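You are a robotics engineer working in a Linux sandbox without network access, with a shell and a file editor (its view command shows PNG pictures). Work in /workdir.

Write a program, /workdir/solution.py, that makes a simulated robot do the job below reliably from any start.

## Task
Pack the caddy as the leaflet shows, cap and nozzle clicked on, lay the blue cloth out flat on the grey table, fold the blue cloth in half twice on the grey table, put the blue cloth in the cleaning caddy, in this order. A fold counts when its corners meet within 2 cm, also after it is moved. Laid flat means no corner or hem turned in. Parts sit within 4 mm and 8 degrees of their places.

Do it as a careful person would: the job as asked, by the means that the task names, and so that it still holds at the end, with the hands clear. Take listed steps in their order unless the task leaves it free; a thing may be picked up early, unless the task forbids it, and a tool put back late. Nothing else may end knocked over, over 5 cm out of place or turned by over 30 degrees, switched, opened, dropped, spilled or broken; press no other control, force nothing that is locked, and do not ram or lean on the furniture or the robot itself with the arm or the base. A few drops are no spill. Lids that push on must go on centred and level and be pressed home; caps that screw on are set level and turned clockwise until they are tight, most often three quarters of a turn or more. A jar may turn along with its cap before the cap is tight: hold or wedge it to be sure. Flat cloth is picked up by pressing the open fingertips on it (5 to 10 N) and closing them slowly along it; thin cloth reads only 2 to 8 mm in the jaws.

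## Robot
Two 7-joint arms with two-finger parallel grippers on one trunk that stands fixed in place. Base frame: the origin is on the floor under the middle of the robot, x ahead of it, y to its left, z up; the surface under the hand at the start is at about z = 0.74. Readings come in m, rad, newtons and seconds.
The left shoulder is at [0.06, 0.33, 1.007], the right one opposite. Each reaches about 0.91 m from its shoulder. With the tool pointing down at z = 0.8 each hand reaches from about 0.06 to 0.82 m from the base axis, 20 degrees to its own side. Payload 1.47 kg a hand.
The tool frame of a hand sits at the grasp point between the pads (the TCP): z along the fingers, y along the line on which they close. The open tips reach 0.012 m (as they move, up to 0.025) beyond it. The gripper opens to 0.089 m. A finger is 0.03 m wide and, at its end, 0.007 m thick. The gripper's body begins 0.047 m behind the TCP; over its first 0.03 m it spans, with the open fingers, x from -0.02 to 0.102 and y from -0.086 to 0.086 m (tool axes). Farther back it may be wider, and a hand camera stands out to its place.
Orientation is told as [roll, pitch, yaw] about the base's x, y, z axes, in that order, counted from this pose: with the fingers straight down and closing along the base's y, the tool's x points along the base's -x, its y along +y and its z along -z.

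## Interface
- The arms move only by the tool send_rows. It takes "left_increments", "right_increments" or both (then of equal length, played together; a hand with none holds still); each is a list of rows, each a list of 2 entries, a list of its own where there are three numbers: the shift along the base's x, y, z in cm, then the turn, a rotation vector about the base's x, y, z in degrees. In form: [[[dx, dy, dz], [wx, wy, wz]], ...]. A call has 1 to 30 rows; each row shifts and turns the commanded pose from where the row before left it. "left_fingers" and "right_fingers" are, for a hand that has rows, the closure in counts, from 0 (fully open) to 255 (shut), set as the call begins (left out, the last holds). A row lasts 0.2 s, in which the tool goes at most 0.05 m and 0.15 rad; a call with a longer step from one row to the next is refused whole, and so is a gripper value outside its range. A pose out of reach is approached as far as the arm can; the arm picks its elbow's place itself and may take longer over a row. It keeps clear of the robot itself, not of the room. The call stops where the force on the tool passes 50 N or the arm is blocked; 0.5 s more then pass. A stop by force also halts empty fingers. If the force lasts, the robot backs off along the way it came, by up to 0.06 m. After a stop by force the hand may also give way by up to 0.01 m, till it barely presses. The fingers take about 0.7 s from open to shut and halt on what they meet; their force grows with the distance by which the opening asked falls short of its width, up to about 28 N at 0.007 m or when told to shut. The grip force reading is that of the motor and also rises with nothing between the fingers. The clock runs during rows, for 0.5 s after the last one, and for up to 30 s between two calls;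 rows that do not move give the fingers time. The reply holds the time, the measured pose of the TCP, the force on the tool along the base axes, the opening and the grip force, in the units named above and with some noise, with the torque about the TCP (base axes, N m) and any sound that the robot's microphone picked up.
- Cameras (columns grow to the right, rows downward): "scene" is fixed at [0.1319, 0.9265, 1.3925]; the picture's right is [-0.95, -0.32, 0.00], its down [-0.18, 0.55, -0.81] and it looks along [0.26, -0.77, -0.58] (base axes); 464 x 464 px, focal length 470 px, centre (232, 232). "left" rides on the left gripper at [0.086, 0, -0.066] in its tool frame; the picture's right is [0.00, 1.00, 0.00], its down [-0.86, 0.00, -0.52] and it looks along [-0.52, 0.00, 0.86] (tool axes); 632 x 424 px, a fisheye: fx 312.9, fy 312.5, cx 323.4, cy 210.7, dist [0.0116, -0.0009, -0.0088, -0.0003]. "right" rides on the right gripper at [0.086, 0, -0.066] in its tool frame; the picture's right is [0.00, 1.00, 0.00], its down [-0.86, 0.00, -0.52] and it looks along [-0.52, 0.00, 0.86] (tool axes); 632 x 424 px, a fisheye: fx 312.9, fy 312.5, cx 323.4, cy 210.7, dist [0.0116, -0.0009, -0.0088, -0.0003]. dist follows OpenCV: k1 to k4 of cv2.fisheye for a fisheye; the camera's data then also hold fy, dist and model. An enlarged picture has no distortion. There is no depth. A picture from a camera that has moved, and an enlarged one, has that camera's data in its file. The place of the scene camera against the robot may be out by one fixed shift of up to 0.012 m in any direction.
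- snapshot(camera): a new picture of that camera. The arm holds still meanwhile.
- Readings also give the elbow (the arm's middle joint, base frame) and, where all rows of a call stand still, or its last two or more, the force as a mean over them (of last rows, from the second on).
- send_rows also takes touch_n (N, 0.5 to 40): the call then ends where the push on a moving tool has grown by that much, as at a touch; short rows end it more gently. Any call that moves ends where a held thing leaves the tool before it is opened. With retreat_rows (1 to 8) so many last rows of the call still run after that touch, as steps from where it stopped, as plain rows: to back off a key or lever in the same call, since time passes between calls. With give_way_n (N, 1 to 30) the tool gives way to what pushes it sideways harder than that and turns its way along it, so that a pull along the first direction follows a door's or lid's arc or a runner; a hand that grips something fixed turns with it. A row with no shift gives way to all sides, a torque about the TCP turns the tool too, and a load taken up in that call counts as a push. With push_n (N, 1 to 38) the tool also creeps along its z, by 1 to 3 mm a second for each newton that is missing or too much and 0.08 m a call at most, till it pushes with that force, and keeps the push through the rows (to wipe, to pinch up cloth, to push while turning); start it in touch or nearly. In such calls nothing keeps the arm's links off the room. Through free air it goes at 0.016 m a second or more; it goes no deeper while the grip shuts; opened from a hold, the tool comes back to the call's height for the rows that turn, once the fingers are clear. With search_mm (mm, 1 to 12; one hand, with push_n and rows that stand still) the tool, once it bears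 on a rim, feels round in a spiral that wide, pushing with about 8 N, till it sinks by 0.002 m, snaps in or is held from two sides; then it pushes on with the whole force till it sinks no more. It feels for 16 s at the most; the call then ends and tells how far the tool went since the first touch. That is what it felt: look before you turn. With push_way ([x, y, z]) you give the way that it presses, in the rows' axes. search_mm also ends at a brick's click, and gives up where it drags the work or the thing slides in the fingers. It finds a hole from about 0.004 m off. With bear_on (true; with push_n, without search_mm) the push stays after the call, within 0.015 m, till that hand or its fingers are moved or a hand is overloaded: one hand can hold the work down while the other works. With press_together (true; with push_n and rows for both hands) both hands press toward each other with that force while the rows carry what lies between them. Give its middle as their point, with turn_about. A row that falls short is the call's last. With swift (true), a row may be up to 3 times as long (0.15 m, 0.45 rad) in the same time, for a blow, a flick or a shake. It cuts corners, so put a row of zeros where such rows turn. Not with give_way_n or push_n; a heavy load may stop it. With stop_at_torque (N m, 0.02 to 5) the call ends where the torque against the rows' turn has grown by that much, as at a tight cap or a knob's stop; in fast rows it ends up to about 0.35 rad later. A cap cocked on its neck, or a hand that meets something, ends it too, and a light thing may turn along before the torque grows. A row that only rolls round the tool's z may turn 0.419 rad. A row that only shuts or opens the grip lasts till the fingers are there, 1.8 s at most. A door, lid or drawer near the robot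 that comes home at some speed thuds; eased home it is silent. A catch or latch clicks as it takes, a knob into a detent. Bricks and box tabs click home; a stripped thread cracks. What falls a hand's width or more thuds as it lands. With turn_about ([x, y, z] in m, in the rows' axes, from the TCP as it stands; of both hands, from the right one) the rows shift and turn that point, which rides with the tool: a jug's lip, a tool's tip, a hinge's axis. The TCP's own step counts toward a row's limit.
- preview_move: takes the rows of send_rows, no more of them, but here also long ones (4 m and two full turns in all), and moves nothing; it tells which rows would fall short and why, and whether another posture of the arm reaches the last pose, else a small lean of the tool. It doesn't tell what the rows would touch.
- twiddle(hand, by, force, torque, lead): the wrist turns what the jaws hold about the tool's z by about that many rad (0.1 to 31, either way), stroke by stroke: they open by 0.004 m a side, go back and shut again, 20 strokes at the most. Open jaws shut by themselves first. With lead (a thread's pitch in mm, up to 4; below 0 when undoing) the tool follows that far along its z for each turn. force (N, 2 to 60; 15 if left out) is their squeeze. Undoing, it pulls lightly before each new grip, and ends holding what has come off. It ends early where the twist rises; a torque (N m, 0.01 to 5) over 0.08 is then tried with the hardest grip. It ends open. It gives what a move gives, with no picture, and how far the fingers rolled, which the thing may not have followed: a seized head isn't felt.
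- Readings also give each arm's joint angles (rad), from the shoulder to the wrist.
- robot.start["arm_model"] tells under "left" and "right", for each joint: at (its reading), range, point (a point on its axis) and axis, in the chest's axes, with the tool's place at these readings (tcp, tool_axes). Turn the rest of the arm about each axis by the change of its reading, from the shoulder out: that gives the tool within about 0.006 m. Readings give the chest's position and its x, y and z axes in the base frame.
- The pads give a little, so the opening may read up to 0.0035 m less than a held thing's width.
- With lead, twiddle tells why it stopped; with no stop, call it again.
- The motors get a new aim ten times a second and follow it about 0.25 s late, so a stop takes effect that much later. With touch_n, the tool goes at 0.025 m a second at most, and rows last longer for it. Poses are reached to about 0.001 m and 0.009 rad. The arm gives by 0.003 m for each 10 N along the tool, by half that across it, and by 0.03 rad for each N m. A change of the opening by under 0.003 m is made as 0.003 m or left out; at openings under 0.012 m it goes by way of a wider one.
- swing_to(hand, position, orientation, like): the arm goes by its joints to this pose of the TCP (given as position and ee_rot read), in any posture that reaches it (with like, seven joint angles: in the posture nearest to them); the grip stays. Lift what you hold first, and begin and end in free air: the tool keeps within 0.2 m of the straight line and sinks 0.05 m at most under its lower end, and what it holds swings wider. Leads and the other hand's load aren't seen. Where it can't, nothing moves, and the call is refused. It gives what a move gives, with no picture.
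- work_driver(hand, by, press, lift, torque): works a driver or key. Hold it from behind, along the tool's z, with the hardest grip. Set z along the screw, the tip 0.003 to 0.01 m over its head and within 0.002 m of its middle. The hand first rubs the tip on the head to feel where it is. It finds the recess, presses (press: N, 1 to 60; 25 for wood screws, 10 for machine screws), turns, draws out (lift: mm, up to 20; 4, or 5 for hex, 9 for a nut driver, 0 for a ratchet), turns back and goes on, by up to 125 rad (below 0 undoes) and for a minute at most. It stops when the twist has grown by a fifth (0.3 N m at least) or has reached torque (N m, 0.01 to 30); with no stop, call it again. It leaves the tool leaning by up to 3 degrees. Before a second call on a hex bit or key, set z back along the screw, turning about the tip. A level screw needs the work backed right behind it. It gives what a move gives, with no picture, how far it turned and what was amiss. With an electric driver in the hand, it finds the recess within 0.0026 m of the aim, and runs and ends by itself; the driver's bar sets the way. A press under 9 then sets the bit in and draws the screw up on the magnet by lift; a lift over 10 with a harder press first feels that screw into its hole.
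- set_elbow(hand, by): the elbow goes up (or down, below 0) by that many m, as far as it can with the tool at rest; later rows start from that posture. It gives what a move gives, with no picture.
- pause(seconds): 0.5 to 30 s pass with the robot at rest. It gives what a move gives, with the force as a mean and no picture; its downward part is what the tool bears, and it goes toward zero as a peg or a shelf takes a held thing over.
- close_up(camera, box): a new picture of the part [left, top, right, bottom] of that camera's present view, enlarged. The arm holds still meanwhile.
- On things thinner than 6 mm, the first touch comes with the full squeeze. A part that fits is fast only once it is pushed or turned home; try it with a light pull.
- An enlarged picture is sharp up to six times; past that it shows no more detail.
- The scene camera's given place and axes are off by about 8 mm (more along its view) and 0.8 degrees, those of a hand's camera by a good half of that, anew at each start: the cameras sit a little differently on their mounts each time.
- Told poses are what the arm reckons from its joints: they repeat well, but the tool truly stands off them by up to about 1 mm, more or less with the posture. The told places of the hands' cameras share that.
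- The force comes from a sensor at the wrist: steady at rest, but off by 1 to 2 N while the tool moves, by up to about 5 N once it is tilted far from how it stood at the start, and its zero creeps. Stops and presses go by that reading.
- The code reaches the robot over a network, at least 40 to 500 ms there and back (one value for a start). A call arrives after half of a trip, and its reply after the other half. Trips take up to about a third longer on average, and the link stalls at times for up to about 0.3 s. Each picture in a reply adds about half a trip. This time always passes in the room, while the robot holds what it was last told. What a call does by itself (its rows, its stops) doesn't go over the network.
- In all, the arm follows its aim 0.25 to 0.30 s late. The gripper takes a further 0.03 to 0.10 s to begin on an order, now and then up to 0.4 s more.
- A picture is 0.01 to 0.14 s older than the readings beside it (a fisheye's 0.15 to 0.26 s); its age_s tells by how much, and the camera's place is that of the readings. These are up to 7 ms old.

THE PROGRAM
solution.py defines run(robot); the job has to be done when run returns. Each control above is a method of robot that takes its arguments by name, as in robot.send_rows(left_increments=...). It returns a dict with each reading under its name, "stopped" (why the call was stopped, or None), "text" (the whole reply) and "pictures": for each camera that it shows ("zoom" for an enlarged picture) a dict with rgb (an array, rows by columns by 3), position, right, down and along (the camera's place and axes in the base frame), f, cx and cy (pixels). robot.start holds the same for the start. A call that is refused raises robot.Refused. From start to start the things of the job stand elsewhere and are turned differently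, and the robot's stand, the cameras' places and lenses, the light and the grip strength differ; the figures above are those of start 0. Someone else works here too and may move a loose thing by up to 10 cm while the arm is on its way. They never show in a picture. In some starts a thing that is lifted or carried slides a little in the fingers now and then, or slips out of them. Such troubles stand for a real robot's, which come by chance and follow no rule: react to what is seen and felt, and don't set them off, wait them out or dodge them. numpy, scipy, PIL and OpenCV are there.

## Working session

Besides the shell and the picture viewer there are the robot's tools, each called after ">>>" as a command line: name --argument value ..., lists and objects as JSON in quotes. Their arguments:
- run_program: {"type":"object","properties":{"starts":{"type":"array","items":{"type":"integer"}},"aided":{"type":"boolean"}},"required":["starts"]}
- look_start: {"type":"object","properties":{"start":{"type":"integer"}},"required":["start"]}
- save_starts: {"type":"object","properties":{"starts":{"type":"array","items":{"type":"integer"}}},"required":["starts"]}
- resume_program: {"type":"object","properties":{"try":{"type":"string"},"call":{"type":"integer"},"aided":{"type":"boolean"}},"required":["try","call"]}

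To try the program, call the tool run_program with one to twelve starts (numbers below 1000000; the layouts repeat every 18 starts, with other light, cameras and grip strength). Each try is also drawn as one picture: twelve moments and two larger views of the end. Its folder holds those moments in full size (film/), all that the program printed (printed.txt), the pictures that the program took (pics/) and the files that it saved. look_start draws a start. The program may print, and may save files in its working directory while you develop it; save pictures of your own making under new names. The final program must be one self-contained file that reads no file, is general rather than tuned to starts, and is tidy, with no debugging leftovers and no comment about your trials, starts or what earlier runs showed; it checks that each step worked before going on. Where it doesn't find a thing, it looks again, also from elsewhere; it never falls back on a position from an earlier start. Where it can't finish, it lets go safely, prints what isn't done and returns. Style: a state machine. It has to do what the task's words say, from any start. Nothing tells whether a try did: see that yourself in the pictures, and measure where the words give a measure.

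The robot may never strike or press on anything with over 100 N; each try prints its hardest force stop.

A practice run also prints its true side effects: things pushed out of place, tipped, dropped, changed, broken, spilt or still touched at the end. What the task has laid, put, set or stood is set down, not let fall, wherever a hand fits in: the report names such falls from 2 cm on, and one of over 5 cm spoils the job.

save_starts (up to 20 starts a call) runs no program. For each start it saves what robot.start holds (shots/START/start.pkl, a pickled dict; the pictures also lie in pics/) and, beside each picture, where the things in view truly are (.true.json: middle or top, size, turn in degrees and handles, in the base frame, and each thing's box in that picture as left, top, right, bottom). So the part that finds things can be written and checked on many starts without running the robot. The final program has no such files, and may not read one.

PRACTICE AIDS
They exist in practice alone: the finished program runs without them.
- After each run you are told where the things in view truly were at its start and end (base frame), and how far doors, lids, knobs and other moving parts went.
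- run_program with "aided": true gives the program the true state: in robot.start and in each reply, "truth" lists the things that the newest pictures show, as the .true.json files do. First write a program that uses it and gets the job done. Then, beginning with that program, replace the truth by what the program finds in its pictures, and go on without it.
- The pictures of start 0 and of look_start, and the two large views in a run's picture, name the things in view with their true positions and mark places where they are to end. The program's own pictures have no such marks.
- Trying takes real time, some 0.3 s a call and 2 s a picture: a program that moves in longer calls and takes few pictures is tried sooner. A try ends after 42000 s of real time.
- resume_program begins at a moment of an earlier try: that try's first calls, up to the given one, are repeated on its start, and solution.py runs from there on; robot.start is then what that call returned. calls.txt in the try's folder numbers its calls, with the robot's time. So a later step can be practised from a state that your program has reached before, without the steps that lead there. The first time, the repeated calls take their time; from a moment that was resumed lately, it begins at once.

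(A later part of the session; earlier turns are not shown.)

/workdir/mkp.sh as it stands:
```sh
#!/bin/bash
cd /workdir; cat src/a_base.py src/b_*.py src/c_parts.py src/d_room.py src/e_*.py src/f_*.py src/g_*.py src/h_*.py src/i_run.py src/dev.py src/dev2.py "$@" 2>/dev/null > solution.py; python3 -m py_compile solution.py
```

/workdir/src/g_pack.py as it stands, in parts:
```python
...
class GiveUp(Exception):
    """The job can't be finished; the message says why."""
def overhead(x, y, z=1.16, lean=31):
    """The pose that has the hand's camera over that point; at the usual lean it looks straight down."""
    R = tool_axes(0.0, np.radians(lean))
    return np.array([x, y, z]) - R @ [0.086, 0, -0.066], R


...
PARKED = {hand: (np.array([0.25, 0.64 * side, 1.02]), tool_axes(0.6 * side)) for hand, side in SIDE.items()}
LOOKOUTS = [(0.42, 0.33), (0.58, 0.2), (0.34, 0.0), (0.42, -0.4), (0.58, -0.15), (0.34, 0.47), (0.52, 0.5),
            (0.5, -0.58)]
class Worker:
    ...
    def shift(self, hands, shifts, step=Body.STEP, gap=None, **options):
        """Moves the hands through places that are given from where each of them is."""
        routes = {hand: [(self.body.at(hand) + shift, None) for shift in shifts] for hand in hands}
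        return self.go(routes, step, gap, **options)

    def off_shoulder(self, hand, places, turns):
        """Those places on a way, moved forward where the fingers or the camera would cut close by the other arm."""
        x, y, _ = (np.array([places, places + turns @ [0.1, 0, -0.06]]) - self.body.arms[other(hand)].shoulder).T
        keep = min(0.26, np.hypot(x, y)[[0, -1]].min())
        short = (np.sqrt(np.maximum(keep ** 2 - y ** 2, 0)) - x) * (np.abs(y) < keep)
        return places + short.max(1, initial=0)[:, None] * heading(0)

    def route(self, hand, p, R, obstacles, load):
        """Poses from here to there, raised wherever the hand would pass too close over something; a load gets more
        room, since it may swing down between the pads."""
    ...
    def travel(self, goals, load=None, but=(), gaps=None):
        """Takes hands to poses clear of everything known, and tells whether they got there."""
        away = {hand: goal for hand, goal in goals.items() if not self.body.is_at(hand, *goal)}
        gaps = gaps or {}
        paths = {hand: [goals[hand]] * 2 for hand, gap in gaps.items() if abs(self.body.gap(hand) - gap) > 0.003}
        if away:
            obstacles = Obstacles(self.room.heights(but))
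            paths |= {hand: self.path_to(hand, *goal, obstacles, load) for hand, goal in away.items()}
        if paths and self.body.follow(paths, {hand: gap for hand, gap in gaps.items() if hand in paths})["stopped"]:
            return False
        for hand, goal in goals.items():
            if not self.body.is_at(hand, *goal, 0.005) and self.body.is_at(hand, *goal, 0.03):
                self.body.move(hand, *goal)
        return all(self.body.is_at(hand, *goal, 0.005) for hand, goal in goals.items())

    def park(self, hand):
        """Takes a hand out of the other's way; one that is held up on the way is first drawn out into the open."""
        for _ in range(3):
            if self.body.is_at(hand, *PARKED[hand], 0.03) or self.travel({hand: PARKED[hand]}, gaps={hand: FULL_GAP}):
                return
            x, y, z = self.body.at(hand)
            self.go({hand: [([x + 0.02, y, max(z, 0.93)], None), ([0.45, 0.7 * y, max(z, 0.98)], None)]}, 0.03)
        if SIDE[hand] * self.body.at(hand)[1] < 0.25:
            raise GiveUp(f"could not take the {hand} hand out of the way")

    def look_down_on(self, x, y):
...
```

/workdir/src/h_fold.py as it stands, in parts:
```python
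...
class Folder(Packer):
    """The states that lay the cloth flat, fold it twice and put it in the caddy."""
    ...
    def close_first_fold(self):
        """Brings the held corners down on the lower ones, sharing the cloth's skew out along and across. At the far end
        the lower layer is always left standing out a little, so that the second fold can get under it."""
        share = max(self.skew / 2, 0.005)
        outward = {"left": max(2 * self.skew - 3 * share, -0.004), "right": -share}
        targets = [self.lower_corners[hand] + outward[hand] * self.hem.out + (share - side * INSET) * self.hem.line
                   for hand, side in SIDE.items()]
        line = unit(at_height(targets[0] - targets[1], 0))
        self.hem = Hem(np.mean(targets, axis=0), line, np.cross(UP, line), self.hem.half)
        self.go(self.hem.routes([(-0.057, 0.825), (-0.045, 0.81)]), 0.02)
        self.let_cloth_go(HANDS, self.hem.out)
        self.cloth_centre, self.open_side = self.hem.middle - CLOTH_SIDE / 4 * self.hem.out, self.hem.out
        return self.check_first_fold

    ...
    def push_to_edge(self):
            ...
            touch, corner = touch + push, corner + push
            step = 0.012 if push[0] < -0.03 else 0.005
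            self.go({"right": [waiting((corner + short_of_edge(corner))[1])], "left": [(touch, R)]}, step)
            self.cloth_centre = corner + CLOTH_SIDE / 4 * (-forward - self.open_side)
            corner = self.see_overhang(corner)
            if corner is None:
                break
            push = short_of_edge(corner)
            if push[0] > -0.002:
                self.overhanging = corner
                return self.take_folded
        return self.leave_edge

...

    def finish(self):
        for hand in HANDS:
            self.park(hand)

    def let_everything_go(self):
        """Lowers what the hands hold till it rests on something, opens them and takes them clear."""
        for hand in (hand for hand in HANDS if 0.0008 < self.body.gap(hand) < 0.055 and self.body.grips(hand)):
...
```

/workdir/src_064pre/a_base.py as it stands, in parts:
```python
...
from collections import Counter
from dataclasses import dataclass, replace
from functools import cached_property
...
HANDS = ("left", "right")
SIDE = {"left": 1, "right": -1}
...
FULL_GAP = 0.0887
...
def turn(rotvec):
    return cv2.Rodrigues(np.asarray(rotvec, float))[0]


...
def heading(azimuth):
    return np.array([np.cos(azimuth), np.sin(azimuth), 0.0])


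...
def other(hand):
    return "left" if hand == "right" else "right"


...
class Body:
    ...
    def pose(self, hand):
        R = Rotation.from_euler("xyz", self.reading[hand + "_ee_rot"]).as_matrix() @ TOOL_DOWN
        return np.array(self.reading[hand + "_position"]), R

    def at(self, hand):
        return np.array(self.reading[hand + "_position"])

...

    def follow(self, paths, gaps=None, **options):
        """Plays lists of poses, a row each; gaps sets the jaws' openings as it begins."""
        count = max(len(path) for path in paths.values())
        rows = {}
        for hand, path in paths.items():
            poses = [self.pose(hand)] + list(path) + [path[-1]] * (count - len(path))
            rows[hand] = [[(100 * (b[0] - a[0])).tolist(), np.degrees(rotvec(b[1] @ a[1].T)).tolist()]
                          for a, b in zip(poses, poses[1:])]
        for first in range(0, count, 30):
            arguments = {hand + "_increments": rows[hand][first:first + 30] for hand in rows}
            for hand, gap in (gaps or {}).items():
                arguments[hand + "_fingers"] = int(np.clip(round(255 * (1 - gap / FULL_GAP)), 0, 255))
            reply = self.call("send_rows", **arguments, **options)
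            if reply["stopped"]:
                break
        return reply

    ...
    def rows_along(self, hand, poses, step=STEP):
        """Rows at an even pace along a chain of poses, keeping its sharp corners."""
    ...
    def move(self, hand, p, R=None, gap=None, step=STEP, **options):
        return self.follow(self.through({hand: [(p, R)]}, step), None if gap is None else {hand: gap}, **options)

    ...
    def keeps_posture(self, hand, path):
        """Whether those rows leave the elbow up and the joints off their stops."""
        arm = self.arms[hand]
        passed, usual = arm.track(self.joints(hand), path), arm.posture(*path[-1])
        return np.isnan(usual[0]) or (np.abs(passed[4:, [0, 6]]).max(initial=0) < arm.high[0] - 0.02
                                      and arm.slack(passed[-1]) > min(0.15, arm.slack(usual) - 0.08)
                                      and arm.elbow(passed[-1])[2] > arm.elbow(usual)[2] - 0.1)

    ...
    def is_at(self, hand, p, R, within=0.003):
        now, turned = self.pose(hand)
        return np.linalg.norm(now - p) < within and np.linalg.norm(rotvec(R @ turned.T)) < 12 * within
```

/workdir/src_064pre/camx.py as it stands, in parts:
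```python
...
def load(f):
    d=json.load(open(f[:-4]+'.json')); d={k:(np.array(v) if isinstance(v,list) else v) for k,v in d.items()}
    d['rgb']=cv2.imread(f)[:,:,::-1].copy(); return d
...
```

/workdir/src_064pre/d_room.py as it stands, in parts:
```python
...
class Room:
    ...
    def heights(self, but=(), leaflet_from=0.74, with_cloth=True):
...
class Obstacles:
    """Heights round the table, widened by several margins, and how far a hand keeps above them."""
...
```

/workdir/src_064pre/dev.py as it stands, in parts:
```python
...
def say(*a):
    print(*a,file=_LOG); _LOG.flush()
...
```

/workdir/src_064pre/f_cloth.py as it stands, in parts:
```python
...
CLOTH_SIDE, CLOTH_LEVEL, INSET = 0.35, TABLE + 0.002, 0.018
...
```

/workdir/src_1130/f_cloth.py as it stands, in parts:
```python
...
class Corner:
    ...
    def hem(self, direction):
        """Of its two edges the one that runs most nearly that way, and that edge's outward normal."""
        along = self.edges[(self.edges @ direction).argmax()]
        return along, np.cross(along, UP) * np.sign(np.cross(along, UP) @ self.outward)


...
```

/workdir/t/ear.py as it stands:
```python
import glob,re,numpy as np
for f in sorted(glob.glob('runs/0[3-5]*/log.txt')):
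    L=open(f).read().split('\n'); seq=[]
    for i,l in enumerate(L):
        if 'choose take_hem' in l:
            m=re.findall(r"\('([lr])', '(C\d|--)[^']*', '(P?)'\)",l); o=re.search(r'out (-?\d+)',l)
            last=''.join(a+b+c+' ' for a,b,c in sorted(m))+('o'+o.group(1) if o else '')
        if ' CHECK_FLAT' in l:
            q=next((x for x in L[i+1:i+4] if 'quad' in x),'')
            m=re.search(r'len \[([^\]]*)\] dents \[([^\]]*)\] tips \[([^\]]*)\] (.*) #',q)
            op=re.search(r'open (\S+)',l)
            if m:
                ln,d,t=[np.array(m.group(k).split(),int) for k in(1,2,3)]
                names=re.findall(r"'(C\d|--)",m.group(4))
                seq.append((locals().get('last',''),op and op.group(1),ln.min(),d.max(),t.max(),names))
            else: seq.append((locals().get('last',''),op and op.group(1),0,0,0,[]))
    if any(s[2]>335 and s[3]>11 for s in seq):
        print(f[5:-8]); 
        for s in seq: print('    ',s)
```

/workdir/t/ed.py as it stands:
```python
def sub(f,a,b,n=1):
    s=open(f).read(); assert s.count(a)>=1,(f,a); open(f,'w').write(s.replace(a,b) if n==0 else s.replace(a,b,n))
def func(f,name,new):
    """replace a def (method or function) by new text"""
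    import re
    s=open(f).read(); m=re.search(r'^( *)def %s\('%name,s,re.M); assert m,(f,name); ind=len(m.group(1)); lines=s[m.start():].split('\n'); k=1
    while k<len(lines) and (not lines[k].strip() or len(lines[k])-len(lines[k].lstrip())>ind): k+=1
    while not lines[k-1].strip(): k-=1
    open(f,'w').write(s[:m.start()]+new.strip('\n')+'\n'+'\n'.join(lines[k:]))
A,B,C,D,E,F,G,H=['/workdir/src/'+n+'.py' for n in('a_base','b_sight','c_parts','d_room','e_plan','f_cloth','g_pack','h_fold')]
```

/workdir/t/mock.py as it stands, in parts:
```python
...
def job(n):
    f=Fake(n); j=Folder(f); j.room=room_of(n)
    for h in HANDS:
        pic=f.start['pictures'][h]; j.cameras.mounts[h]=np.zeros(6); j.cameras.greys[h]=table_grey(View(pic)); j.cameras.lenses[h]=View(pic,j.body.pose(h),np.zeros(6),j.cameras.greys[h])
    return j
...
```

```bash
cd /workdir && python3 - <<'E'
exec(open('t/ed.py').read())
func(G,'off_shoulder','''
    def off_shoulder(self, hand, places, turns):
        """Those places on a way, moved forward where the fingers or the camera would cut close by the other arm."""
        x, y, _ = (np.array([places, places + turns @ [0.1, 0, -0.06]]) - self.body.arms[other(hand)].shoulder).T
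        apart, ramp = np.hypot(x, y), 0.03 * np.arange(len(places))[:, None]
        keep = np.minimum(np.minimum(apart[0] + ramp, apart[-1] + ramp[::-1]), 0.26)
        short = (np.sqrt(np.maximum(keep ** 2 - y ** 2, 0)) - x) * (apart < keep - 1e-6)
        return places + short.max(1, initial=0)[:, None] * heading(0)
''')
func(G,'park','''
    def park(self, hand):
        """Takes a hand out of the other's way."""
        for _ in range(3):
            if not self.body.is_at(hand, *PARKED[hand], 0.03):
                self.travel({hand: PARKED[hand]}, gaps={hand: FULL_GAP})
            if SIDE[hand] * self.body.at(hand)[1] > 0.5:
                return
        raise GiveUp(f"could not take the {hand} hand out of the other's way")
''')
func(H,'finish','''
    def finish(self):
        for hand in HANDS:
            with suppress(GiveUp):
                self.park(hand)
''')
sub(A,'from dataclasses import','from contextlib import suppress\nfrom dataclasses import')
sub(H,'if push[0] > -0.002:','if push[0] > -0.005:')
E
cat > t/meet2.py <<'E'
import sys; sys.argv[0]='x'
exec(open('/workdir/t/mock.py').read())
S=np.array([.06,-.33,1.007]); PT=np.array([[0,0,0],[.1,0,-.06]])
for run,n in (('045_start38',60),('048_start74',57),('049_start56',58),('063_start164',63),('063_start164',65)):
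    r=[c for c in pickle.load(open(f'runs/{run}/calls.pkl','rb')) if c[0]==n][0][3]
    j=job(int(run.split('start')[1])%18); j.body.reading={**j.body.reading,**r}
    for goal in (PARKED['left'],overhead(*LOOKOUTS[0])):
        path=j.body.rows_along('left',j.route('left',*goal,Obstacles(j.room.heights()),None))
        d=[np.linalg.norm((p+PT@R.T-S)[:,:2],axis=1).min() for p,R in path]
        print(run,n,len(path),'keeps',j.body.keeps_posture('left',path+[goal]*2),np.round(d[:12],2))
E
python3 t/meet2.py
```

```text
045_start38 60 35 keeps True [0.29 0.33 0.36 0.39 0.41 0.44 0.47 0.5  0.53 0.56 0.59 0.62]
045_start38 60 23 keeps True [0.29 0.3  0.32 0.33 0.35 0.37 0.39 0.41 0.44 0.47 0.5  0.52]
048_start74 57 36 keeps True [0.29 0.32 0.34 0.36 0.39 0.41 0.44 0.47 0.5  0.53 0.56 0.59]
048_start74 57 23 keeps True [0.29 0.3  0.32 0.33 0.35 0.37 0.39 0.41 0.44 0.47 0.5  0.52]
049_start56 58 36 keeps True [0.29 0.32 0.36 0.38 0.4  0.43 0.45 0.48 0.51 0.53 0.56 0.59]
049_start56 58 23 keeps True [0.29 0.29 0.3  0.31 0.33 0.34 0.36 0.39 0.41 0.44 0.47 0.5 ]
063_start164 63 36 keeps True [0.29 0.32 0.34 0.36 0.39 0.42 0.44 0.47 0.5  0.53 0.56 0.59]
063_start164 63 23 keeps True [0.29 0.3  0.32 0.33 0.35 0.37 0.39 0.42 0.44 0.47 0.5  0.53]
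063_start164 65 34 keeps True [0.17 0.21 0.24 0.28 0.32 0.36 0.39 0.43 0.47 0.5  0.53 0.57]
063_start164 65 24 keeps True [0.17 0.2  0.23 0.26 0.29 0.31 0.34 0.37 0.4  0.43 0.46 0.48]
```

```bash
cd /workdir && sed -n 56,70p runs/063_start164/log.txt | cut -c1-220; cat >> t/meet2.py <<'E'
print()
for run,n,m in (('045_start38',60,62),('048_start74',57,59),('049_start56',58,60),('063_start164',63,65),('063_start164',65,67)):
    CC={c[0]:c for c in pickle.load(open(f'runs/{run}/calls.pkl','rb'))}; r=CC[n][3]
    j=job(int(run.split('start')[1])%18); j.body.reading={**j.body.reading,**r}
    p,R=j.body.pose('left'); old=[]
    for d,w in CC[m][2]['left_increments']: p=p+np.array(d)/100; R=turn(np.radians(w))@R; old.append((p,R))
    path=j.body.rows_along('left',j.route('left',p,R,Obstacles(j.room.heights()),None))
    for pp in (old,path): print(run,n,len(pp),p.round(2),'keeps',j.body.keeps_posture('left',pp+[(p,R)]*2),np.round([np.linalg.norm((p+PT@R.T-S)[:,:2],axis=1).min() for p,R in pp][:14],2))
E
python3 t/meet2.py | tail -10
```

```text
   #60 send_rows STOP stopped in row 12 (left hand): the force on the tool changed by as much as was asked; the commanded pose now l
      down -1.0 F [ 0.1  1.3 -0.2]
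#62 t=161.3 real=198 CHECK_SEAT blower | l [ 0.3505 -0.3775  0.8344] gap 70.0
      seated True blower s0.97 [ 0.351  -0.4453  0.7917] t0.3 ERR[ 1.  -0.3 -0.3] T0 off [-0.3  1.  -0.8]
#64 t=162.7 real=200 NOTE_PACKED blower | l [ 0.3503 -0.3775  0.8343] gap 88.8
#64 t=162.7 real=200 NEXT_PART blower | l [ 0.3503 -0.3775  0.8343] gap 88.8
#64 t=162.7 real=200 FIND_PART cap | l [ 0.3503 -0.3775  0.8343] gap 88.8
   #65 send_rows TEXT left hand out of reach, approached as far as the arm can: row 8 (row 8: the arm would meet the other arm; short by 0.013 m and 0.07 rad)
      NOT ARRIVED left [ -69.1 -335.1 -142.1] q [ 0.726  0.557  0.628  1.827  0.127  0.265 -0.492] want [ 1.1855 -0.4317  0.0027  2.3131 -0.5615  1.109   1.4044]
      slab tan False
      parts nozzle s0.62 [0.3324 0.3219 0.7459] t100.0 ERR[ -1.6  -1.1 -18.1] T100 | cap s0.85 [0.2123 0.195  0.755 ] t0.0 ERR[-2.7 -0.   0. ] T180
   #67 send_rows TEXT left hand out of reach, approached as far as the arm can: row 1 (row 1: the arm would meet the other arm; short by 0.008 m and 0.0 rad)
      NOT ARRIVED left [-148.9 -664.9 -141. ] q [ 0.724  0.555  0.628  1.826  0.129  0.267 -0.492] want [ 0.0005 -1.0189  0.      2.7375 -0.0001  0.882  -0.    ]
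      slab wood False
      parts nozzle s0.46 [ 0.3238 -0.397   0.7459] t100.0 ERR[ -10.2 -720.   -18.1] T100 | cap s0.85 [0.2123 0.195  0.755 ] t0.0 ERR[-2.7 -0.   0. ] T180
045_start38 60 25 [0.3  0.   1.06] keeps True [0.29 0.27 0.24 0.2  0.18 0.17 0.16 0.16 0.17 0.17 0.18 0.2  0.21 0.23]
045_start38 60 23 [0.3  0.   1.06] keeps True [0.29 0.28 0.26 0.26 0.26 0.26 0.26 0.26 0.26 0.26 0.26 0.26 0.26 0.26]
048_start74 57 26 [0.3  0.   1.06] keeps True [0.29 0.27 0.24 0.2  0.19 0.18 0.17 0.16 0.16 0.17 0.17 0.18 0.2  0.21]
048_start74 57 24 [0.3  0.   1.06] keeps True [0.29 0.28 0.26 0.26 0.26 0.26 0.26 0.26 0.26 0.26 0.26 0.26 0.26 0.26]
049_start56 58 27 [0.3  0.   1.06] keeps True [0.29 0.27 0.24 0.22 0.19 0.17 0.16 0.15 0.14 0.13 0.13 0.14 0.15 0.16]
049_start56 58 22 [0.3  0.   1.06] keeps True [0.29 0.26 0.26 0.26 0.26 0.26 0.26 0.26 0.26 0.26 0.26 0.26 0.26 0.26]
063_start164 63 26 [0.3  0.   1.06] keeps True [0.29 0.27 0.24 0.2  0.19 0.18 0.17 0.17 0.17 0.17 0.18 0.19 0.2  0.21]
063_start164 63 24 [0.3  0.   1.06] keeps True [0.29 0.28 0.26 0.26 0.26 0.26 0.26 0.26 0.26 0.26 0.26 0.26 0.26 0.26]
063_start164 65 26 [0.38 0.33 1.06] keeps True [0.17 0.2  0.23 0.26 0.29 0.31 0.34 0.37 0.4  0.43 0.46 0.48 0.51 0.54]
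063_start164 65 24 [0.38 0.33 1.06] keeps True [0.17 0.2  0.23 0.26 0.29 0.31 0.34 0.37 0.4  0.43 0.46 0.48 0.51 0.54]
```

```bash
cd /workdir && grep -n " 65\b" runs/063_start164/calls.txt | head -3; sed -n 60,68p runs/063_start164/calls.txt | cut -c1-150; cat > exp/st.py <<'E'
def experiment(robot):
    j=Folder(robot); b=j.body; say(b.at('left'))
    for d in ([3,0,0],[3,2,0],[2,3,0],[1,3,1],[0,3,0],[3,0,2],[0,0,3],[0,0,-3]):
        r=robot.preview_move(left_increments=[[d,[0,0,0]]]*2); say(d,r['text'][:200].replace('\n',' '))
    for goal in (overhead(*LOOKOUTS[0]),):
        path=b.rows_along('left',j.route('left',*goal,Obstacles(j.room.heights()),None)); say([p.round(3) for p,R in path[:4]])
        b.follow({'left':path}); say(b.at('left'))
E
./mkp.sh exp/st.py
```

```text
60 157.6 s send_rows
61 159.2 s send_rows
62 161.3 s send_rows
63 162.7 s send_rows
64 163.2 s close_up
65 166.1 s send_rows
66 166.5 s snapshot
67 170.9 s send_rows
68 171.3 s snapshot
```

```bash
cd /workdir && cat exp/rs.py | head -30
```

```text
def restore(robot,run,cls):
    d='/workdir/runs/%s/'%run; V=pickle.load(open(d+'views.pkl','rb')); calls=pickle.load(open(d+'calls.pkl','rb'))
    if 'arm_model' not in robot.start: robot.start['arm_model']=pickle.load(open('/workdir/shots/0/start.pkl','rb'))['arm_model']
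    robot.start.setdefault('pictures',{})['scene']=robot.snapshot(camera='scene')['pictures']['scene']
    j=cls(robot); _LAST[0]=robot.start
    for n,h,tool,gap,m,g,T in V: j.cameras.mounts[h],j.cameras.greys[h]=m,g
    for h in HANDS: j.cameras.lenses[h]=View(j.cameras.picture(h),j.body.pose(h),j.cameras.mounts[h],j.cameras.greys[h])
    for c in calls:
        for slab,name in((CADDY,'cleaning caddy'),(BOARD,'parts board')):
            t=truth(name,c[3]) if c[3].get('truth') else None
            if t and slab not in j.room.slabs: j.room.lay(Laid(slab,at_height(t['centre'],slab.top),np.radians(t['yaw'])))
    j.cloth_centre=at_height(truth('blue cloth')['centre'],TABLE); j.room.cloth_top=TABLE+.03; j.t0=j.body.reading['time_s']
    return j
def pack_virtual(j):
    for q in PARTS: j.room.parts[q]=seat_of(q,j.room); j.room.packed.add(q)
```

```bash
cd /workdir && sed -i "s/^    j=Folder(robot); b=j.body/    robot.start.setdefault('arm_model',pickle.load(open('\/workdir\/shots\/2\/start.pkl','rb'))['arm_model'])\n    j=Folder(robot); b=j.body/" exp/st.py && ./mkp.sh exp/st.py && cat exp/st.py
```

```text
def experiment(robot):
    robot.start.setdefault('arm_model',pickle.load(open('/workdir/shots/2/start.pkl','rb'))['arm_model'])
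    j=Folder(robot); b=j.body; say(b.at('left'))
    for d in ([3,0,0],[3,2,0],[2,3,0],[1,3,1],[0,3,0],[3,0,2],[0,0,3],[0,0,-3]):
        r=robot.preview_move(left_increments=[[d,[0,0,0]]]*2); say(d,r['text'][:200].replace('\n',' '))
    for goal in (overhead(*LOOKOUTS[0]),):
        path=b.rows_along('left',j.route('left',*goal,Obstacles(j.room.heights()),None)); say([p.round(3) for p,R in path[:4]])
        b.follow({'left':path}); say(b.at('left'))
```

>>> resume_program --try "063_start164" --call 65 --aided true

```text
start 164: the program ran to its end; ended at 171 s after 9 calls; force stops 0; side effects: none; picture: runs/064_start164/film.png
truly, at the start (base frame, m): cleaning caddy middle [0.472, -0.366, 0.755], turned 159.0 degrees; screen spray middle [0.449, 0.275, 0.811], turned -51.0 degrees; keyboard brush middle [0.394, 0.294, 0.802], turned -82.0 degrees; air blower middle [0.515, 0.429, 0.766], turned -172.0 degrees; spray cap middle [0.215, 0.195, 0.755], turned 109.0 degrees; blower nozzle middle [0.335, 0.322, 0.764], turned 75.0 degrees; blue cloth middle [0.444, -0.023, 0.762], its own corners [[0.472, 0.076, 0.741], [0.383, -0.019, 0.741], [0.402, -0.145, 0.741], [0.524, 0.034, 0.741]], 24% lying open; grey table top [0.595, -0.085, 0.74], turned 90.0 degrees; cleaning caddy top [0.485, -0.333, 0.745], turned 159.0 degrees; parts board middle [0.394, 0.294, 0.753], turned -82.0 degrees; caddy leaflet middle [0.837, -0.104, 0.873], turned -90.0 degrees; teal t-shirt middle [0.813, -0.485, 0.776], its own corners (two of the hem, then the upper outer ends) [[0.734, -0.49, 0.745], [0.806, -0.482, 0.745], [0.863, -0.584, 0.745], [0.758, -0.409, 0.745]], the middle of its top edge [0.897, -0.508, 0.749], 20% lying open
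truly, at the end (base frame, m): cleaning caddy middle [0.472, -0.367, 0.755], turned 159.0 degrees; screen spray middle [0.509, -0.507, 0.798], turned -111.0 degrees; keyboard brush middle [0.43, -0.476, 0.802], turned -157.0 degrees; air blower middle [0.35, -0.445, 0.792], turned 9.0 degrees; spray cap middle [0.215, 0.195, 0.755], turned 109.0 degrees; blower nozzle middle [0.334, 0.323, 0.764], turned 130.0 degrees; blue cloth middle [0.444, -0.023, 0.762], its own corners [[0.472, 0.076, 0.741], [0.383, -0.019, 0.741], [0.402, -0.145, 0.741], [0.524, 0.034, 0.741]], 24% lying open; grey table top [0.595, -0.085, 0.74], turned 90.0 degrees; cleaning caddy top [0.485, -0.333, 0.745], turned 159.0 degrees
truly, parts that move: cardboard file low inner wall turns from 90 (shut) to 0 (open) degrees: -0 at the start, -0 to -0 on the way, -0 at the end
```

```bash
cd /workdir && cut -c1-260 runs/064_start164/log.txt
```

```text
[ 0.2314 -0.3349  0.9169]
[3, 0, 0] every row is in reach
[3, 2, 0] every row is in reach
[2, 3, 0] every row is in reach
[1, 3, 1] left hand would fall short: row 1, 2 (row 1: the arm would meet the other arm; short by 0.03 m and 0.0 rad; another posture of the arm reaches the last pose)
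[0, 3, 0] left hand would fall short: row 1, 2 (row 1: the arm would meet the other arm; short by 0.029 m and 0.0 rad; no clear posture reaches the last pose from here; it does with the tool turned by [-0.175, 
[3, 0, 2] every row is in reach
[0, 0, 3] left hand would fall short: row 1, 2 (row 1: the arm would meet the other arm; short by 0.029 m and 0.0 rad; another posture of the arm reaches the last pose)
[0, 0, -3] every row is in reach
[array([ 0.231, -0.335,  0.926]), array([ 0.258, -0.314,  0.932]), array([ 0.284, -0.292,  0.937]), array([ 0.309, -0.267,  0.939])]
   #1 send_rows TEXT left hand out of reach, approached as far as the arm can: row 1 (row 1: the arm would meet the other arm; short by 0.008 m and 0.0 rad)
[ 0.2314 -0.3353  0.9183]
```

```bash
cd /workdir && python3 - <<'E'
exec(open('t/ed.py').read())
sub(G,'''                self.body.move(hand, *goal)
        return all(''','''                self.body.move(hand, *goal)
            elif len(goals) == 1 and away and "would meet" in self.body.reading["text"] and self.body.at(hand)[2] > 0.88:
                self.shift([hand], [0.07 * heading(0)])
        return all(''')
sub(G,'''"""Takes hands to poses clear of everything known, and tells whether they got there."""''','''"""Takes hands to poses clear of everything known, and tells whether they got there. A hand that is held up by
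        the robot itself is drawn out into the open, so that its next way starts free."""''')
E
awk 'length>120{print FILENAME": "FNR}' src/[a-i]_*.py; sed -n 88,106p src/g_pack.py
```

```text
src/g_pack.py: 104
        return self.body.rows_along(hand, self.route(hand, p, R, obstacles, load)) + [(p, R)] * 2

    def travel(self, goals, load=None, but=(), gaps=None):
        """Takes hands to poses clear of everything known, and tells whether they got there. A hand that is held up by
        the robot itself is drawn out into the open, so that its next way starts free."""
        away = {hand: goal for hand, goal in goals.items() if not self.body.is_at(hand, *goal)}
        gaps = gaps or {}
        paths = {hand: [goals[hand]] * 2 for hand, gap in gaps.items() if abs(self.body.gap(hand) - gap) > 0.003}
        if away:
            obstacles = Obstacles(self.room.heights(but))
            paths |= {hand: self.path_to(hand, *goal, obstacles, load) for hand, goal in away.items()}
        if paths and self.body.follow(paths, {hand: gap for hand, gap in gaps.items() if hand in paths})["stopped"]:
            return False
        for hand, goal in goals.items():
            if not self.body.is_at(hand, *goal, 0.005) and self.body.is_at(hand, *goal, 0.03):
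                self.body.move(hand, *goal)
            elif len(goals) == 1 and away and "would meet" in self.body.reading["text"] and self.body.at(hand)[2] > 0.88:
                self.shift([hand], [0.07 * heading(0)])
        return all(self.body.is_at(hand, *goal, 0.005) for hand, goal in goals.items())
```

```bash
cd /workdir && python3 - <<'E'
exec(open('t/ed.py').read())
sub(G,'''elif len(goals) == 1 and away and "would meet" in self.body.reading["text"] and self.body.at(hand)[2] > 0.88:''','''elif list(paths) == [hand] and self.body.is_held_up() and self.body.at(hand)[2] > 0.88:''')
sub(A,'''    def follow(self, paths''','''    def is_held_up(self):
        """Whether the last move fell short because the robot was in its own way."""
        return "would meet" in self.reading["text"]

    def follow(self, paths''')
E
cat t/f3.py | head -50; cat t/cs.py
```

```text
import re,glob,sys,json
rows=[]
for f in sorted(glob.glob('runs/%s*/log.txt'%(sys.argv[1] if len(sys.argv)>1 else '0[456]'))):
    g=None; mid=None
    for l in open(f):
        l=re.sub(r'\s+',' ',l).strip().replace('[ ','[')
        if g and l.startswith('square'): mid=(re.search(r'MISS \d+ (\d+) .*\] (\[.*\])',l) or re.search(r'(SPREAD)(.*?)\[',l) or [0,'?','?']); mid=mid[1]
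        m=re.match(r'#(\d+) t=\d+ real=\d+ ([A-Z_]+) gaps (\S+) (\S+) apart (\d+)(.*)',l)
        if not m: continue
        n,r=m.group(2),m.group(6)
        if n=='SECOND_FOLD': f1=(re.search(r'MISS \d+ \d+ .*\] (\[.*)',r) or [0,''])[1]
        if n=='CLOSE_SECOND_FOLD': g=m.group(3,4); pin=(re.search(r'MISS \d+ \d+ .*\] (\[.*)',r) or [0,''])[1]; mid=None
        if n=='CHECK_SECOND_FOLD' and g:
            s=re.search(r'xy (\d+) 3d (\d+)',r)
            try: v=[int(x) for x in f1.strip('[]').split()]
            except: v=[0,0,0]
            if v: rows.append((v[0]*(-1 if v[2]>0 else 1),f[5:-8].replace('_start','_'),'%s/%s'%g,f1,'pin',pin,'mid',mid,s.group(1,2) if s else 'EAR'))
            g=None
for r in sorted(rows,key=lambda r:r[0]): print(*r)
import re,glob,sys
for f in sorted(glob.glob('runs/%s*/log.txt'%sys.argv[1])):
    out=[]
    for l in open(f):
        l=re.sub(r'\s+',' ',l).strip()
        m=re.match(r'#\d+ t=\d+ real=\d+ ([A-Z_]+) gaps (\S+) (\S+) apart (\d+)(.*)',l)
        if l.startswith('lift side'): out.append('sk'+l.split()[-1]+('' if abs(int(l.split()[2]))>150 else 'S'))
        if 'STOP' in l and 'passed' in l: out.append('!F')
        if not m: continue
        n,r=m.group(1),m.group(5)
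        if n=='DRAW_OUT': out.append('L%s'%m.group(4))
        if n=='CHECK_FIRST_FOLD': out.append('F1'+(re.search(r'MISS \d+ \d+ (.*)',r).group(1).replace('[ ','[').replace('] [','|') if 'MISS' in r else '?'))
        if n=='CLOSE_SECOND_FOLD': out.append('g%s/%s'%m.group(2,3))
        if n in('CHECK_SECOND_FOLD','FINISH'): out.append(('F2' if n[0]=='C' else 'END')+('(%s,%s)'%re.search(r'xy (\d+) 3d (\d+)',r).groups() if 'SPREAD' in r else '?'))
        if n=='UNFOLD': out.append('U')
        if n=='DRAW_CLEAR': out.append('D')
        if n=='TAKE_HEM': out.append('T')
        if n=='TRAIL_CLOTH': out.append('TR')
        if n=='DRAW_OUT' and min(map(float,m.group(2,3)))<.8: out.append('LOST')
        if n=='HANG_CLOTH' and out[-1:]==['U']: out.append('u%s/%s'%m.group(2,3))
        if n=='FIND_CORNERS': out.append('.')
    print(f[5:-8].replace('_start','_'),' '.join(out))
```

```bash
cd /workdir && python3 t/cs.py 063; python3 t/cs.py 059; grep -n -A8 "def close_first_fold" src_052/h_fold.py | cut -c1-150; cat exp/pat.py | head -20
```

```text
063_160 . D . T L330 sk8 F1[-11 30 1|9 -4 -2] U F2? U u1.7/1.9 L132 . T . . T L172 . T L327 sk1 F1[0 9 2|3 4 2] F1[1 16 15|2 3 2] g4.8/4.8 F2(23,24)
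063_161 . T L319 sk9 F1[2 2 -3|4 -10 -2] g7.9/6.8 F2(5,15) END(6,10)
063_162 . T L245 sk17 F1[10 2 0|8 -5 -2] g6.6/3.1 F2(16,21) F2(16,18) END(14,15)
063_163 . D . D . T L322 sk3 F1[7 -3 0|5 -2 -2] g7.1/5.9 F2(11,15) END(13,15)
063_164 !F !F !F !F !F . T L267 sk11 F1[5 5 0|3 -8 -2] g6.8/6.0 F2(12,18) END(9,13)
063_165 . T L253 . T L319 sk5 F1[5 -8 -5|5 -9 -2] g7.1/13.2 F2?
063_166 . T L217 . T L299 sk1 F1[3 -3 -1|0 2 -2] g7.2/14.0 F2(8,9) END(18,21)
063_167 . T L316 sk10 F1[8 0 -1|5 -4 -2] g8.0/13.2 F2(16,26) F2(7,14) END(9,14)
063_168 . . T L237 sk22 F1[7 4 -1|6 -14 -3] g6.4/4.8 F2(23,24) F2(23,24) F2(24,24) F2(24,24) F2(23,24) F2(23,24) F2(23,24)
063_169 . T L321 sk12 F1[9 1 -1|4 -7 -2] g7.6/7.3 F2(9,14) END(5,11)
063_170 . . T L312 sk14 F1[4 1 -1|7 -1 -1] g8.5/12.7 F2?
063_171 . T L321 sk12 F1[4 2 -1|5 -6 -2] g9.9/5.4 F2(9,18) END(10,13)
059_123 . T L305 . T L307 F1[3 -1 -1|2 -2 -2] g7.5/6.1 F2(6,16) END(9,13)
059_131 . T L317 F1[-1 15 3|3 -6 -2] g8.1/7.5 F2(19,21) END(14,17)
059_135 . T L320 F1[5 -2 -1|8 -6 -2] g8.4/6.8 F2(14,21) END(10,14)
059_136 
059_137 . T L245 F1[8 5 0|6 -4 -2] g7.7/13.3 F2(10,14) END(10,17)
059_138 . T L246 . T L295 . T L318 F1[5 0 -1|1 -2 -2] g5.8/7.2 F2(24,25)
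059_139 
059_140 . T L328 F1[6 -2 -6|2 -2 -3] g4.9/4.2 F2(28,28) . T . T . T . T L236 . T
059_141 
059_142 . D . D . T L327 F1[2 1 -1|4 -7 -2] g9.1/6.5 F2(5,14) END(4,13)
059_143 . T L318 F1[5 1 -1|1 -7 -2] g6.7/8.5 F2(8,14) END(7,12)
059_144 . T L250 F1[8 3 0|10 -7 -2] g7.3/3.9 F2(12,19) END(10,18)
291:    def close_first_fold(self):
292-        """Brings the held corners down on the lower ones, sharing the cloth's skew out along and across."""
293-        targets = [self.lower_corners[hand] + self.skew / 2 * (side * self.hem.out + self.hem.line)
294-                   - side * INSET * self.hem.line for hand, side in SIDE.items()]
295-        line = unit(at_height(targets[0] - targets[1], 0))
296-        self.hem = Hem(np.mean(targets, axis=0), line, np.cross(UP, line), self.hem.half)
297-        self.go(self.hem.routes([(-0.057, 0.825), (-0.045, 0.81)]), 0.02)
298-        self.let_cloth_go(HANDS, self.hem.out)
299-        self.cloth_centre, self.open_side = self.hem.middle - CLOTH_SIDE / 4 * self.hem.out, self.hem.out
CLOTHLIM[:]=[7,420]
wrap(ClothPlanner,'side_to_lift',lambda s,r,q,*a:say('      lift side %d skew %d'%(np.degrees(azimuth_of(r)),1000*q.skew(r))))
class Pat(Folder):
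    def check_stowed(self):
        nxt=super().check_stowed()
        route,way=self.planner().stowing(); R=route[-1][1]
        caddy=self.room.slabs[CADDY]; tray=caddy.place(CADDY.pockets[0].mean(0))
        o=Outline(self.cameras.look("right", tray + 0.17 * SPOKES, 0.0), HOLE_FLOOR + 0.012)
        c=o.points[(o.points@way).argmax()]
        say('      PAT corner',cerr(Corner(c,0,0)))
        R0=tool_axes(azimuth_of(way)+np.pi/2); arm=self.body.arms['right']
        if arm.slack(arm.posture(at_height(c,.78),R0))>.1 and arm.slack(arm.posture(at_height(c,.85),R0))>.1: R=R0
        def pose(d,z,gap=0):
            low=min((tip_length(gap)*R[:,2]+s*.015*R[:,0])[2] for s in(1,-1))
            return at_height(c-d*way-tip_length(gap)*R[:,2],z-low),R
        def log(tag):
            self.body.still(['right'],4); say('      PAT',tag,cloth_line()[10:100])
        log('start tilt%d'%np.degrees(angle(R[:,2],-UP)))
        self.travel({'right':pose(.03,.82)},gaps={'right':0})
        def press(d,z=.7545):
```

```bash
cd /workdir && python3 - <<'E'
exec(open('t/ed.py').read())
sub(H,'''        share = max(self.skew / 2, 0.005)
        outward = {"left": max(2 * self.skew - 3 * share, -0.004), "right": -share}
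        targets = [self.lower_corners[hand] + outward[hand] * self.hem.out + (share - side * INSET) * self.hem.line
                   for hand, side in SIDE.items()]
''','''        along = max(self.skew / 3, 0.0035)
        across = np.clip(min(self.skew - along, self.skew / 2), -0.001, 0.007)
        targets = [self.lower_corners[hand] + (0.001 + side * across) * self.hem.out
                   + (along - side * INSET) * self.hem.line for hand, side in SIDE.items()]
''')
E
cat exp/ear.py | head -60; ls t | tr '\n' ' '
```

```text
class X(ClothOnly):
    def brush_out(self):
        self.go(self.hem.routes(BRUSHING[:1] * 4), 0.035); say('      B0',cloth_line())
        self.go(self.hem.routes(BRUSHING[1:4]), 0.03); say('      B1',cloth_line())
        self.go(self.hem.routes(BRUSHING[4:6]), 0.03); say('      B2',cloth_line())
        self.go(self.hem.routes(BRUSHING[6:] + LAYING[:1] * 4), 0.03)
        return self.draw_out
def experiment(robot):
    CLOTHLIM[:]=[6,300]
    j=X(robot); drive2(j,j.look_round,'first_fold')
a_base_v1.txt b44.py bo.py br2.py br3.py br4.py br5.py br6.py br7.py bru.py c1.pkl c10.pkl c11.pkl c12.pkl c14.pkl c16.pkl c2.pkl c4.pkl c5.pkl c6.pkl c8.pkl c9.pkl c_parts_v1.txt cal1.py caps.pkl cd.py cf.py col.py cs.py cv.py cw.py cw2.py cx.py dry.py e1.py e2.py e31.py e32.py e33.py e34.py e35.py e36.py e37.py e43.py e44.py e45.py e46.py e58.py e59.py e70.py e71.py e72.py ear.py ed.py f1.py f2.py f3.py fin1.py fin2.py free.py h1.py h2.py h3.py h4.py h5.py h6.py h7.py h8.py h9.py hd.pkl hd1.py held.pkl hg.py hq.py hx.py hy.py hz.py j7.py jq.py k1.py k2.py k3.py k4.py k5.py k6.py k7.py lay.py ld.py meet.py meet2.py mkroom.py mock.py mv.py np1.py np2.py np3.py np4.py np5.py nr.py nz.py nz2.py nz3.py nz4.py o1.py o2.py o3.py o4.py ov.py pl.py pl2.py pl3.py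 prof.py pv.py q1.py q2.py q3.py q4.py q5.py q6.py q7.py q8.py q9.py room0.pkl room1.pkl room10.pkl room11.pkl room12.pkl room13.pkl room14.pkl room15.pkl room16.pkl room17.pkl room2.pkl room3.pkl room4.pkl room5.pkl room6.pkl room7.pkl room8.pkl room9.pkl rooms.pkl sf.py sim.py sl.py sl2.py so.py sp.py sp1.py sp2.py sq.py st1.py st2.py st3.py sv.py sv_b0.pkl sv_b1.pkl sv_o0.pkl sv_o1.pkl tl.py tp.py tr.py tt.py u1.py u2.py u3.py u4.py u5.py u6.py vs.py vw.py x.py 
```

```bash
cd /workdir && cat t/vs.py; sed -n 1,140p src/b_sight.py
```

```text
exec(open('/workdir/t/ld.py').read())
# vs.py cols size run:n,n ...
cols,size=int(sys.argv[1]),int(sys.argv[2]); ims=[]
for a in sys.argv[3:]:
    run,ns=a.split(':'); V=views(run); keys=sorted(V)
    for n in ns.split(','):
        n=int(n); n=keys[n] if n<0 else n
        if n not in V: print('no',n,keys); continue
        v,T=V[n]; im=plain(v,size); k=size/max(v.size)
        for i,c in enumerate(T.get('blue cloth',{}).get('own_corners',[])):
            q=v.pixels(c)*k; cv2.circle(im,(int(q[0]),int(q[1])),2,(0,0,255),-1); cv2.putText(im,str(i),(int(q[0])+3,int(q[1])-3),0,.4,(0,255,255))
        ims.append(label(im,run[4:].replace('start','')+':%d'%n))
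tile(ims,cols)


# ---------------------------------------------------------------- the cameras

class View:
    """A picture with the geometry of the camera that took it; the grey table reads 1 in each colour."""

    def __init__(self, picture, tool=None, mount=np.zeros(6), grey=np.ones(3), gap=FULL_GAP):
        self.rgb = cv2.GaussianBlur(np.float32(picture["rgb"]), (0, 0), 0.7) / np.float32(grey)
        self.origin = np.array(picture["position"], float)
        self.axes = np.array([picture["right"], picture["down"], picture["along"]], float)
        self.centre = np.array([picture["cx"], picture["cy"]], float)
        self.focal = np.array([picture["f"], picture.get("fy", picture["f"])], float)
        self.fisheye = np.array(picture["dist"], float) if picture.get("model") == "fisheye" else None
        self.size = np.array(self.rgb.shape[1::-1])
        self.tool, self.gap = tool, gap
        if tool is not None:
            self.origin = self.origin + tool[1] @ mount[:3]
            self.axes = self.axes @ turn(tool[1] @ mount[3:]).T

    def bend(self, theta):
        return theta * np.polyval(np.r_[self.fisheye[::-1], 1.0], theta ** 2)

    def pixels(self, points):
        q = (np.asarray(points, float) - self.origin) @ self.axes.T
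        if self.fisheye is None:
            flat = q[..., :2] / np.maximum(q[..., 2:], 1e-3)
        else:
            radius = np.maximum(np.linalg.norm(q[..., :2], axis=-1, keepdims=True), 1e-9)
            flat = q[..., :2] / radius * self.bend(np.minimum(np.arctan2(radius, q[..., 2:]), 1.45))
        return self.centre + self.focal * flat

    def rays(self, pixels):
        flat = (np.asarray(pixels, float) - self.centre) / self.focal
        if self.fisheye is not None:
            radius = np.maximum(np.linalg.norm(flat, axis=-1, keepdims=True), 1e-9)
            theta = radius.copy()
            for _ in range(4):
                theta += radius - self.bend(theta)
            flat = flat / radius * np.tan(np.minimum(theta, 1.5))
        return unit(np.concatenate([flat, np.ones_like(flat[..., :1])], axis=-1) @ self.axes)

    def on_level(self, pixels, z):
        rays = self.rays(pixels)
        return self.origin + rays * ((z - self.origin[2]) / np.minimum(rays[..., 2:], -1e-3))

    def sample(self, image, points):
        """The image's values where the points appear; not a number outside the picture."""
        pixels = np.float32(self.pixels(points))
        grid = pixels.reshape(-1, pixels.shape[-2], 2)
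        values = cv2.remap(np.float32(image), grid[..., 0], grid[..., 1], cv2.INTER_LINEAR,
                           borderMode=cv2.BORDER_CONSTANT, borderValue=[np.nan] * 4)
        return values.reshape(pixels.shape[:-1] + image.shape[2:])

    def grain(self, point):
        """The width of a pixel at that point."""
        return float(np.linalg.norm(point - self.origin) / self.focal[0])

    @cached_property
    def hsv(self):
        return cv2.cvtColor(self.rgb, cv2.COLOR_RGB2HSV)

    def coloured(self, name):
        hue, saturation, value = cv2.split(self.hsv)
        metre = self.focal[0] / max(self.origin[2] - 0.8, 0.08)
        if name == "dark":
            around = cv2.morphologyEx(value, cv2.MORPH_CLOSE, np.ones((int(0.035 * metre),) * 2))
            limit = 0.52 * np.minimum(around, 1.15 * np.median(value[self.on_table | (value > 0.5)]))
            return (value < limit) & (saturation * value < 0.09) & self.on_table
        if name == "white":
            around = cv2.morphologyEx(value, cv2.MORPH_OPEN, np.ones((int(0.04 * metre),) * 2))
            warm = (hue > 15) & (hue < 65) & (saturation > 0.08) & (value > 0.6)
            return (saturation < 0.24) & (warm | (value > 1.2 * np.maximum(around, 0.85)))
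        (low, high), (pale, strong) = COLOURS[name]
        return ((hue - low) % 360 < high - low) & (saturation > pale) & (saturation < strong) & (value > 0.15)

    @cached_property
    def on_table(self):
        """Where the picture looks at the part of the table that the job is done on."""
        coarse = np.dstack(np.meshgrid(*(np.arange(1.5, length, 4) for length in self.size)))
        x, y, _ = cv2.split(cv2.resize(np.float32(self.on_level(coarse, TABLE)), tuple(self.size)))
        return (x > NEAR_EDGE + 0.002) & (x < FAR_EDGE) & (np.abs(y) < 0.72)

    @cached_property
    def fingers(self):
        """Where the hand's own fingers and body stand in the picture."""
        mask = np.zeros(self.rgb.shape[:2], np.uint8)
        if self.tool is None:
            return mask > 0
        tip, inner = tip_length(self.gap), self.gap / 2
        boxes = [((inner, inner + 0.009), (tip - 0.042, tip)), ((inner, inner + 0.036), (tip - 0.075, tip - 0.04))]
        for side, (ys, zs) in product((-1, 1), boxes):
            corners = np.array(list(product((-0.016, 0.016), side * np.array(ys), zs)))
            pixels = self.pixels(self.tool[0] + corners @ self.tool[1].T)
            cv2.fillConvexPoly(mask, cv2.convexHull(np.int32(np.clip(pixels, -5000, 5000))), 1)
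        return mask > 0


COLOURS = {"green": ((105, 158), (0.17, 1.1)), "red": ((-12, 14), (0.5, 1.1)), "blue": ((203, 235), (0.3, 1.1)),
           "tan": ((27, 46), (0.2, 0.44)), "wood": ((22, 64), (0.3, 0.75)), "yellow": ((37, 52), (0.72, 1.1))}


def table_grey(view):
    """The colour that the bare table has in a picture taken from above it."""
    rgb = view.rgb[40:260, 120:-120].reshape(-1, 3)
    plain = rgb[(rgb.min(1) > 0.74 * rgb.max(1)) & (rgb.max(1) > 60)]
    chroma = plain / plain.sum(1, keepdims=True)
    off = np.linalg.norm(chroma - np.median(chroma, 0), axis=1)
    return np.median(plain[off <= np.median(off)], 0)


def across_view(view, points, tangents, outward):
    """Normals of edges as the camera sees them, to the side of outward."""
    normals = unit(np.cross(tangents, points - view.origin))
    return normals * np.sign((normals * outward).sum(-1, keepdims=True))


def edge_offsets(view, image, points, normals, reach):
    """How far along each normal the image falls most steeply, and by how much over three pixels."""
    grain = view.grain(points.mean(0))
    count = int(np.clip(2 * reach / grain, 8, 60))
    steps = np.linspace(-reach, reach, count + 1)
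    probes = points[:, None] + steps[:, None] * normals[:, None]
    half = max(1.5 * grain, reach / count) * normals[:, None]
    fall = np.nan_to_num(view.sample(image, probes - half) - view.sample(image, probes + half))
    best = (fall * (1 - 0.4 * (steps / reach) ** 2)).argmax(1)
    rows, inner = np.arange(len(points)), np.clip(best, 1, count - 1)
    before, peak, after = fall[rows, inner - 1], fall[rows, inner], fall[rows, inner + 1]
    fine = np.clip((before - after) / np.minimum(2 * (before - 2 * peak + after), -1e-6), -1, 1)
    return steps[inner] + fine * (steps[1] - steps[0]), np.where(best == inner, peak, 0.0)


def edge_equations(view, image, points, normals, pivot, reach, contrast=0.06):
    """Linear equations for the shift and turn that take a model's edges onto the picture's."""
    offsets, fall = edge_offsets(view, image, points, normals, reach)
    rays = unit(points + offsets[:, None] * normals - view.origin)
    planes = unit(normals - (normals * rays).sum(1, keepdims=True) * rays)
    rows = np.c_[planes, np.cross(points - pivot, planes)]
    return rows, ((view.origin - points) * planes).sum(1), np.clip(fall / contrast - 1, 0, 1)
```

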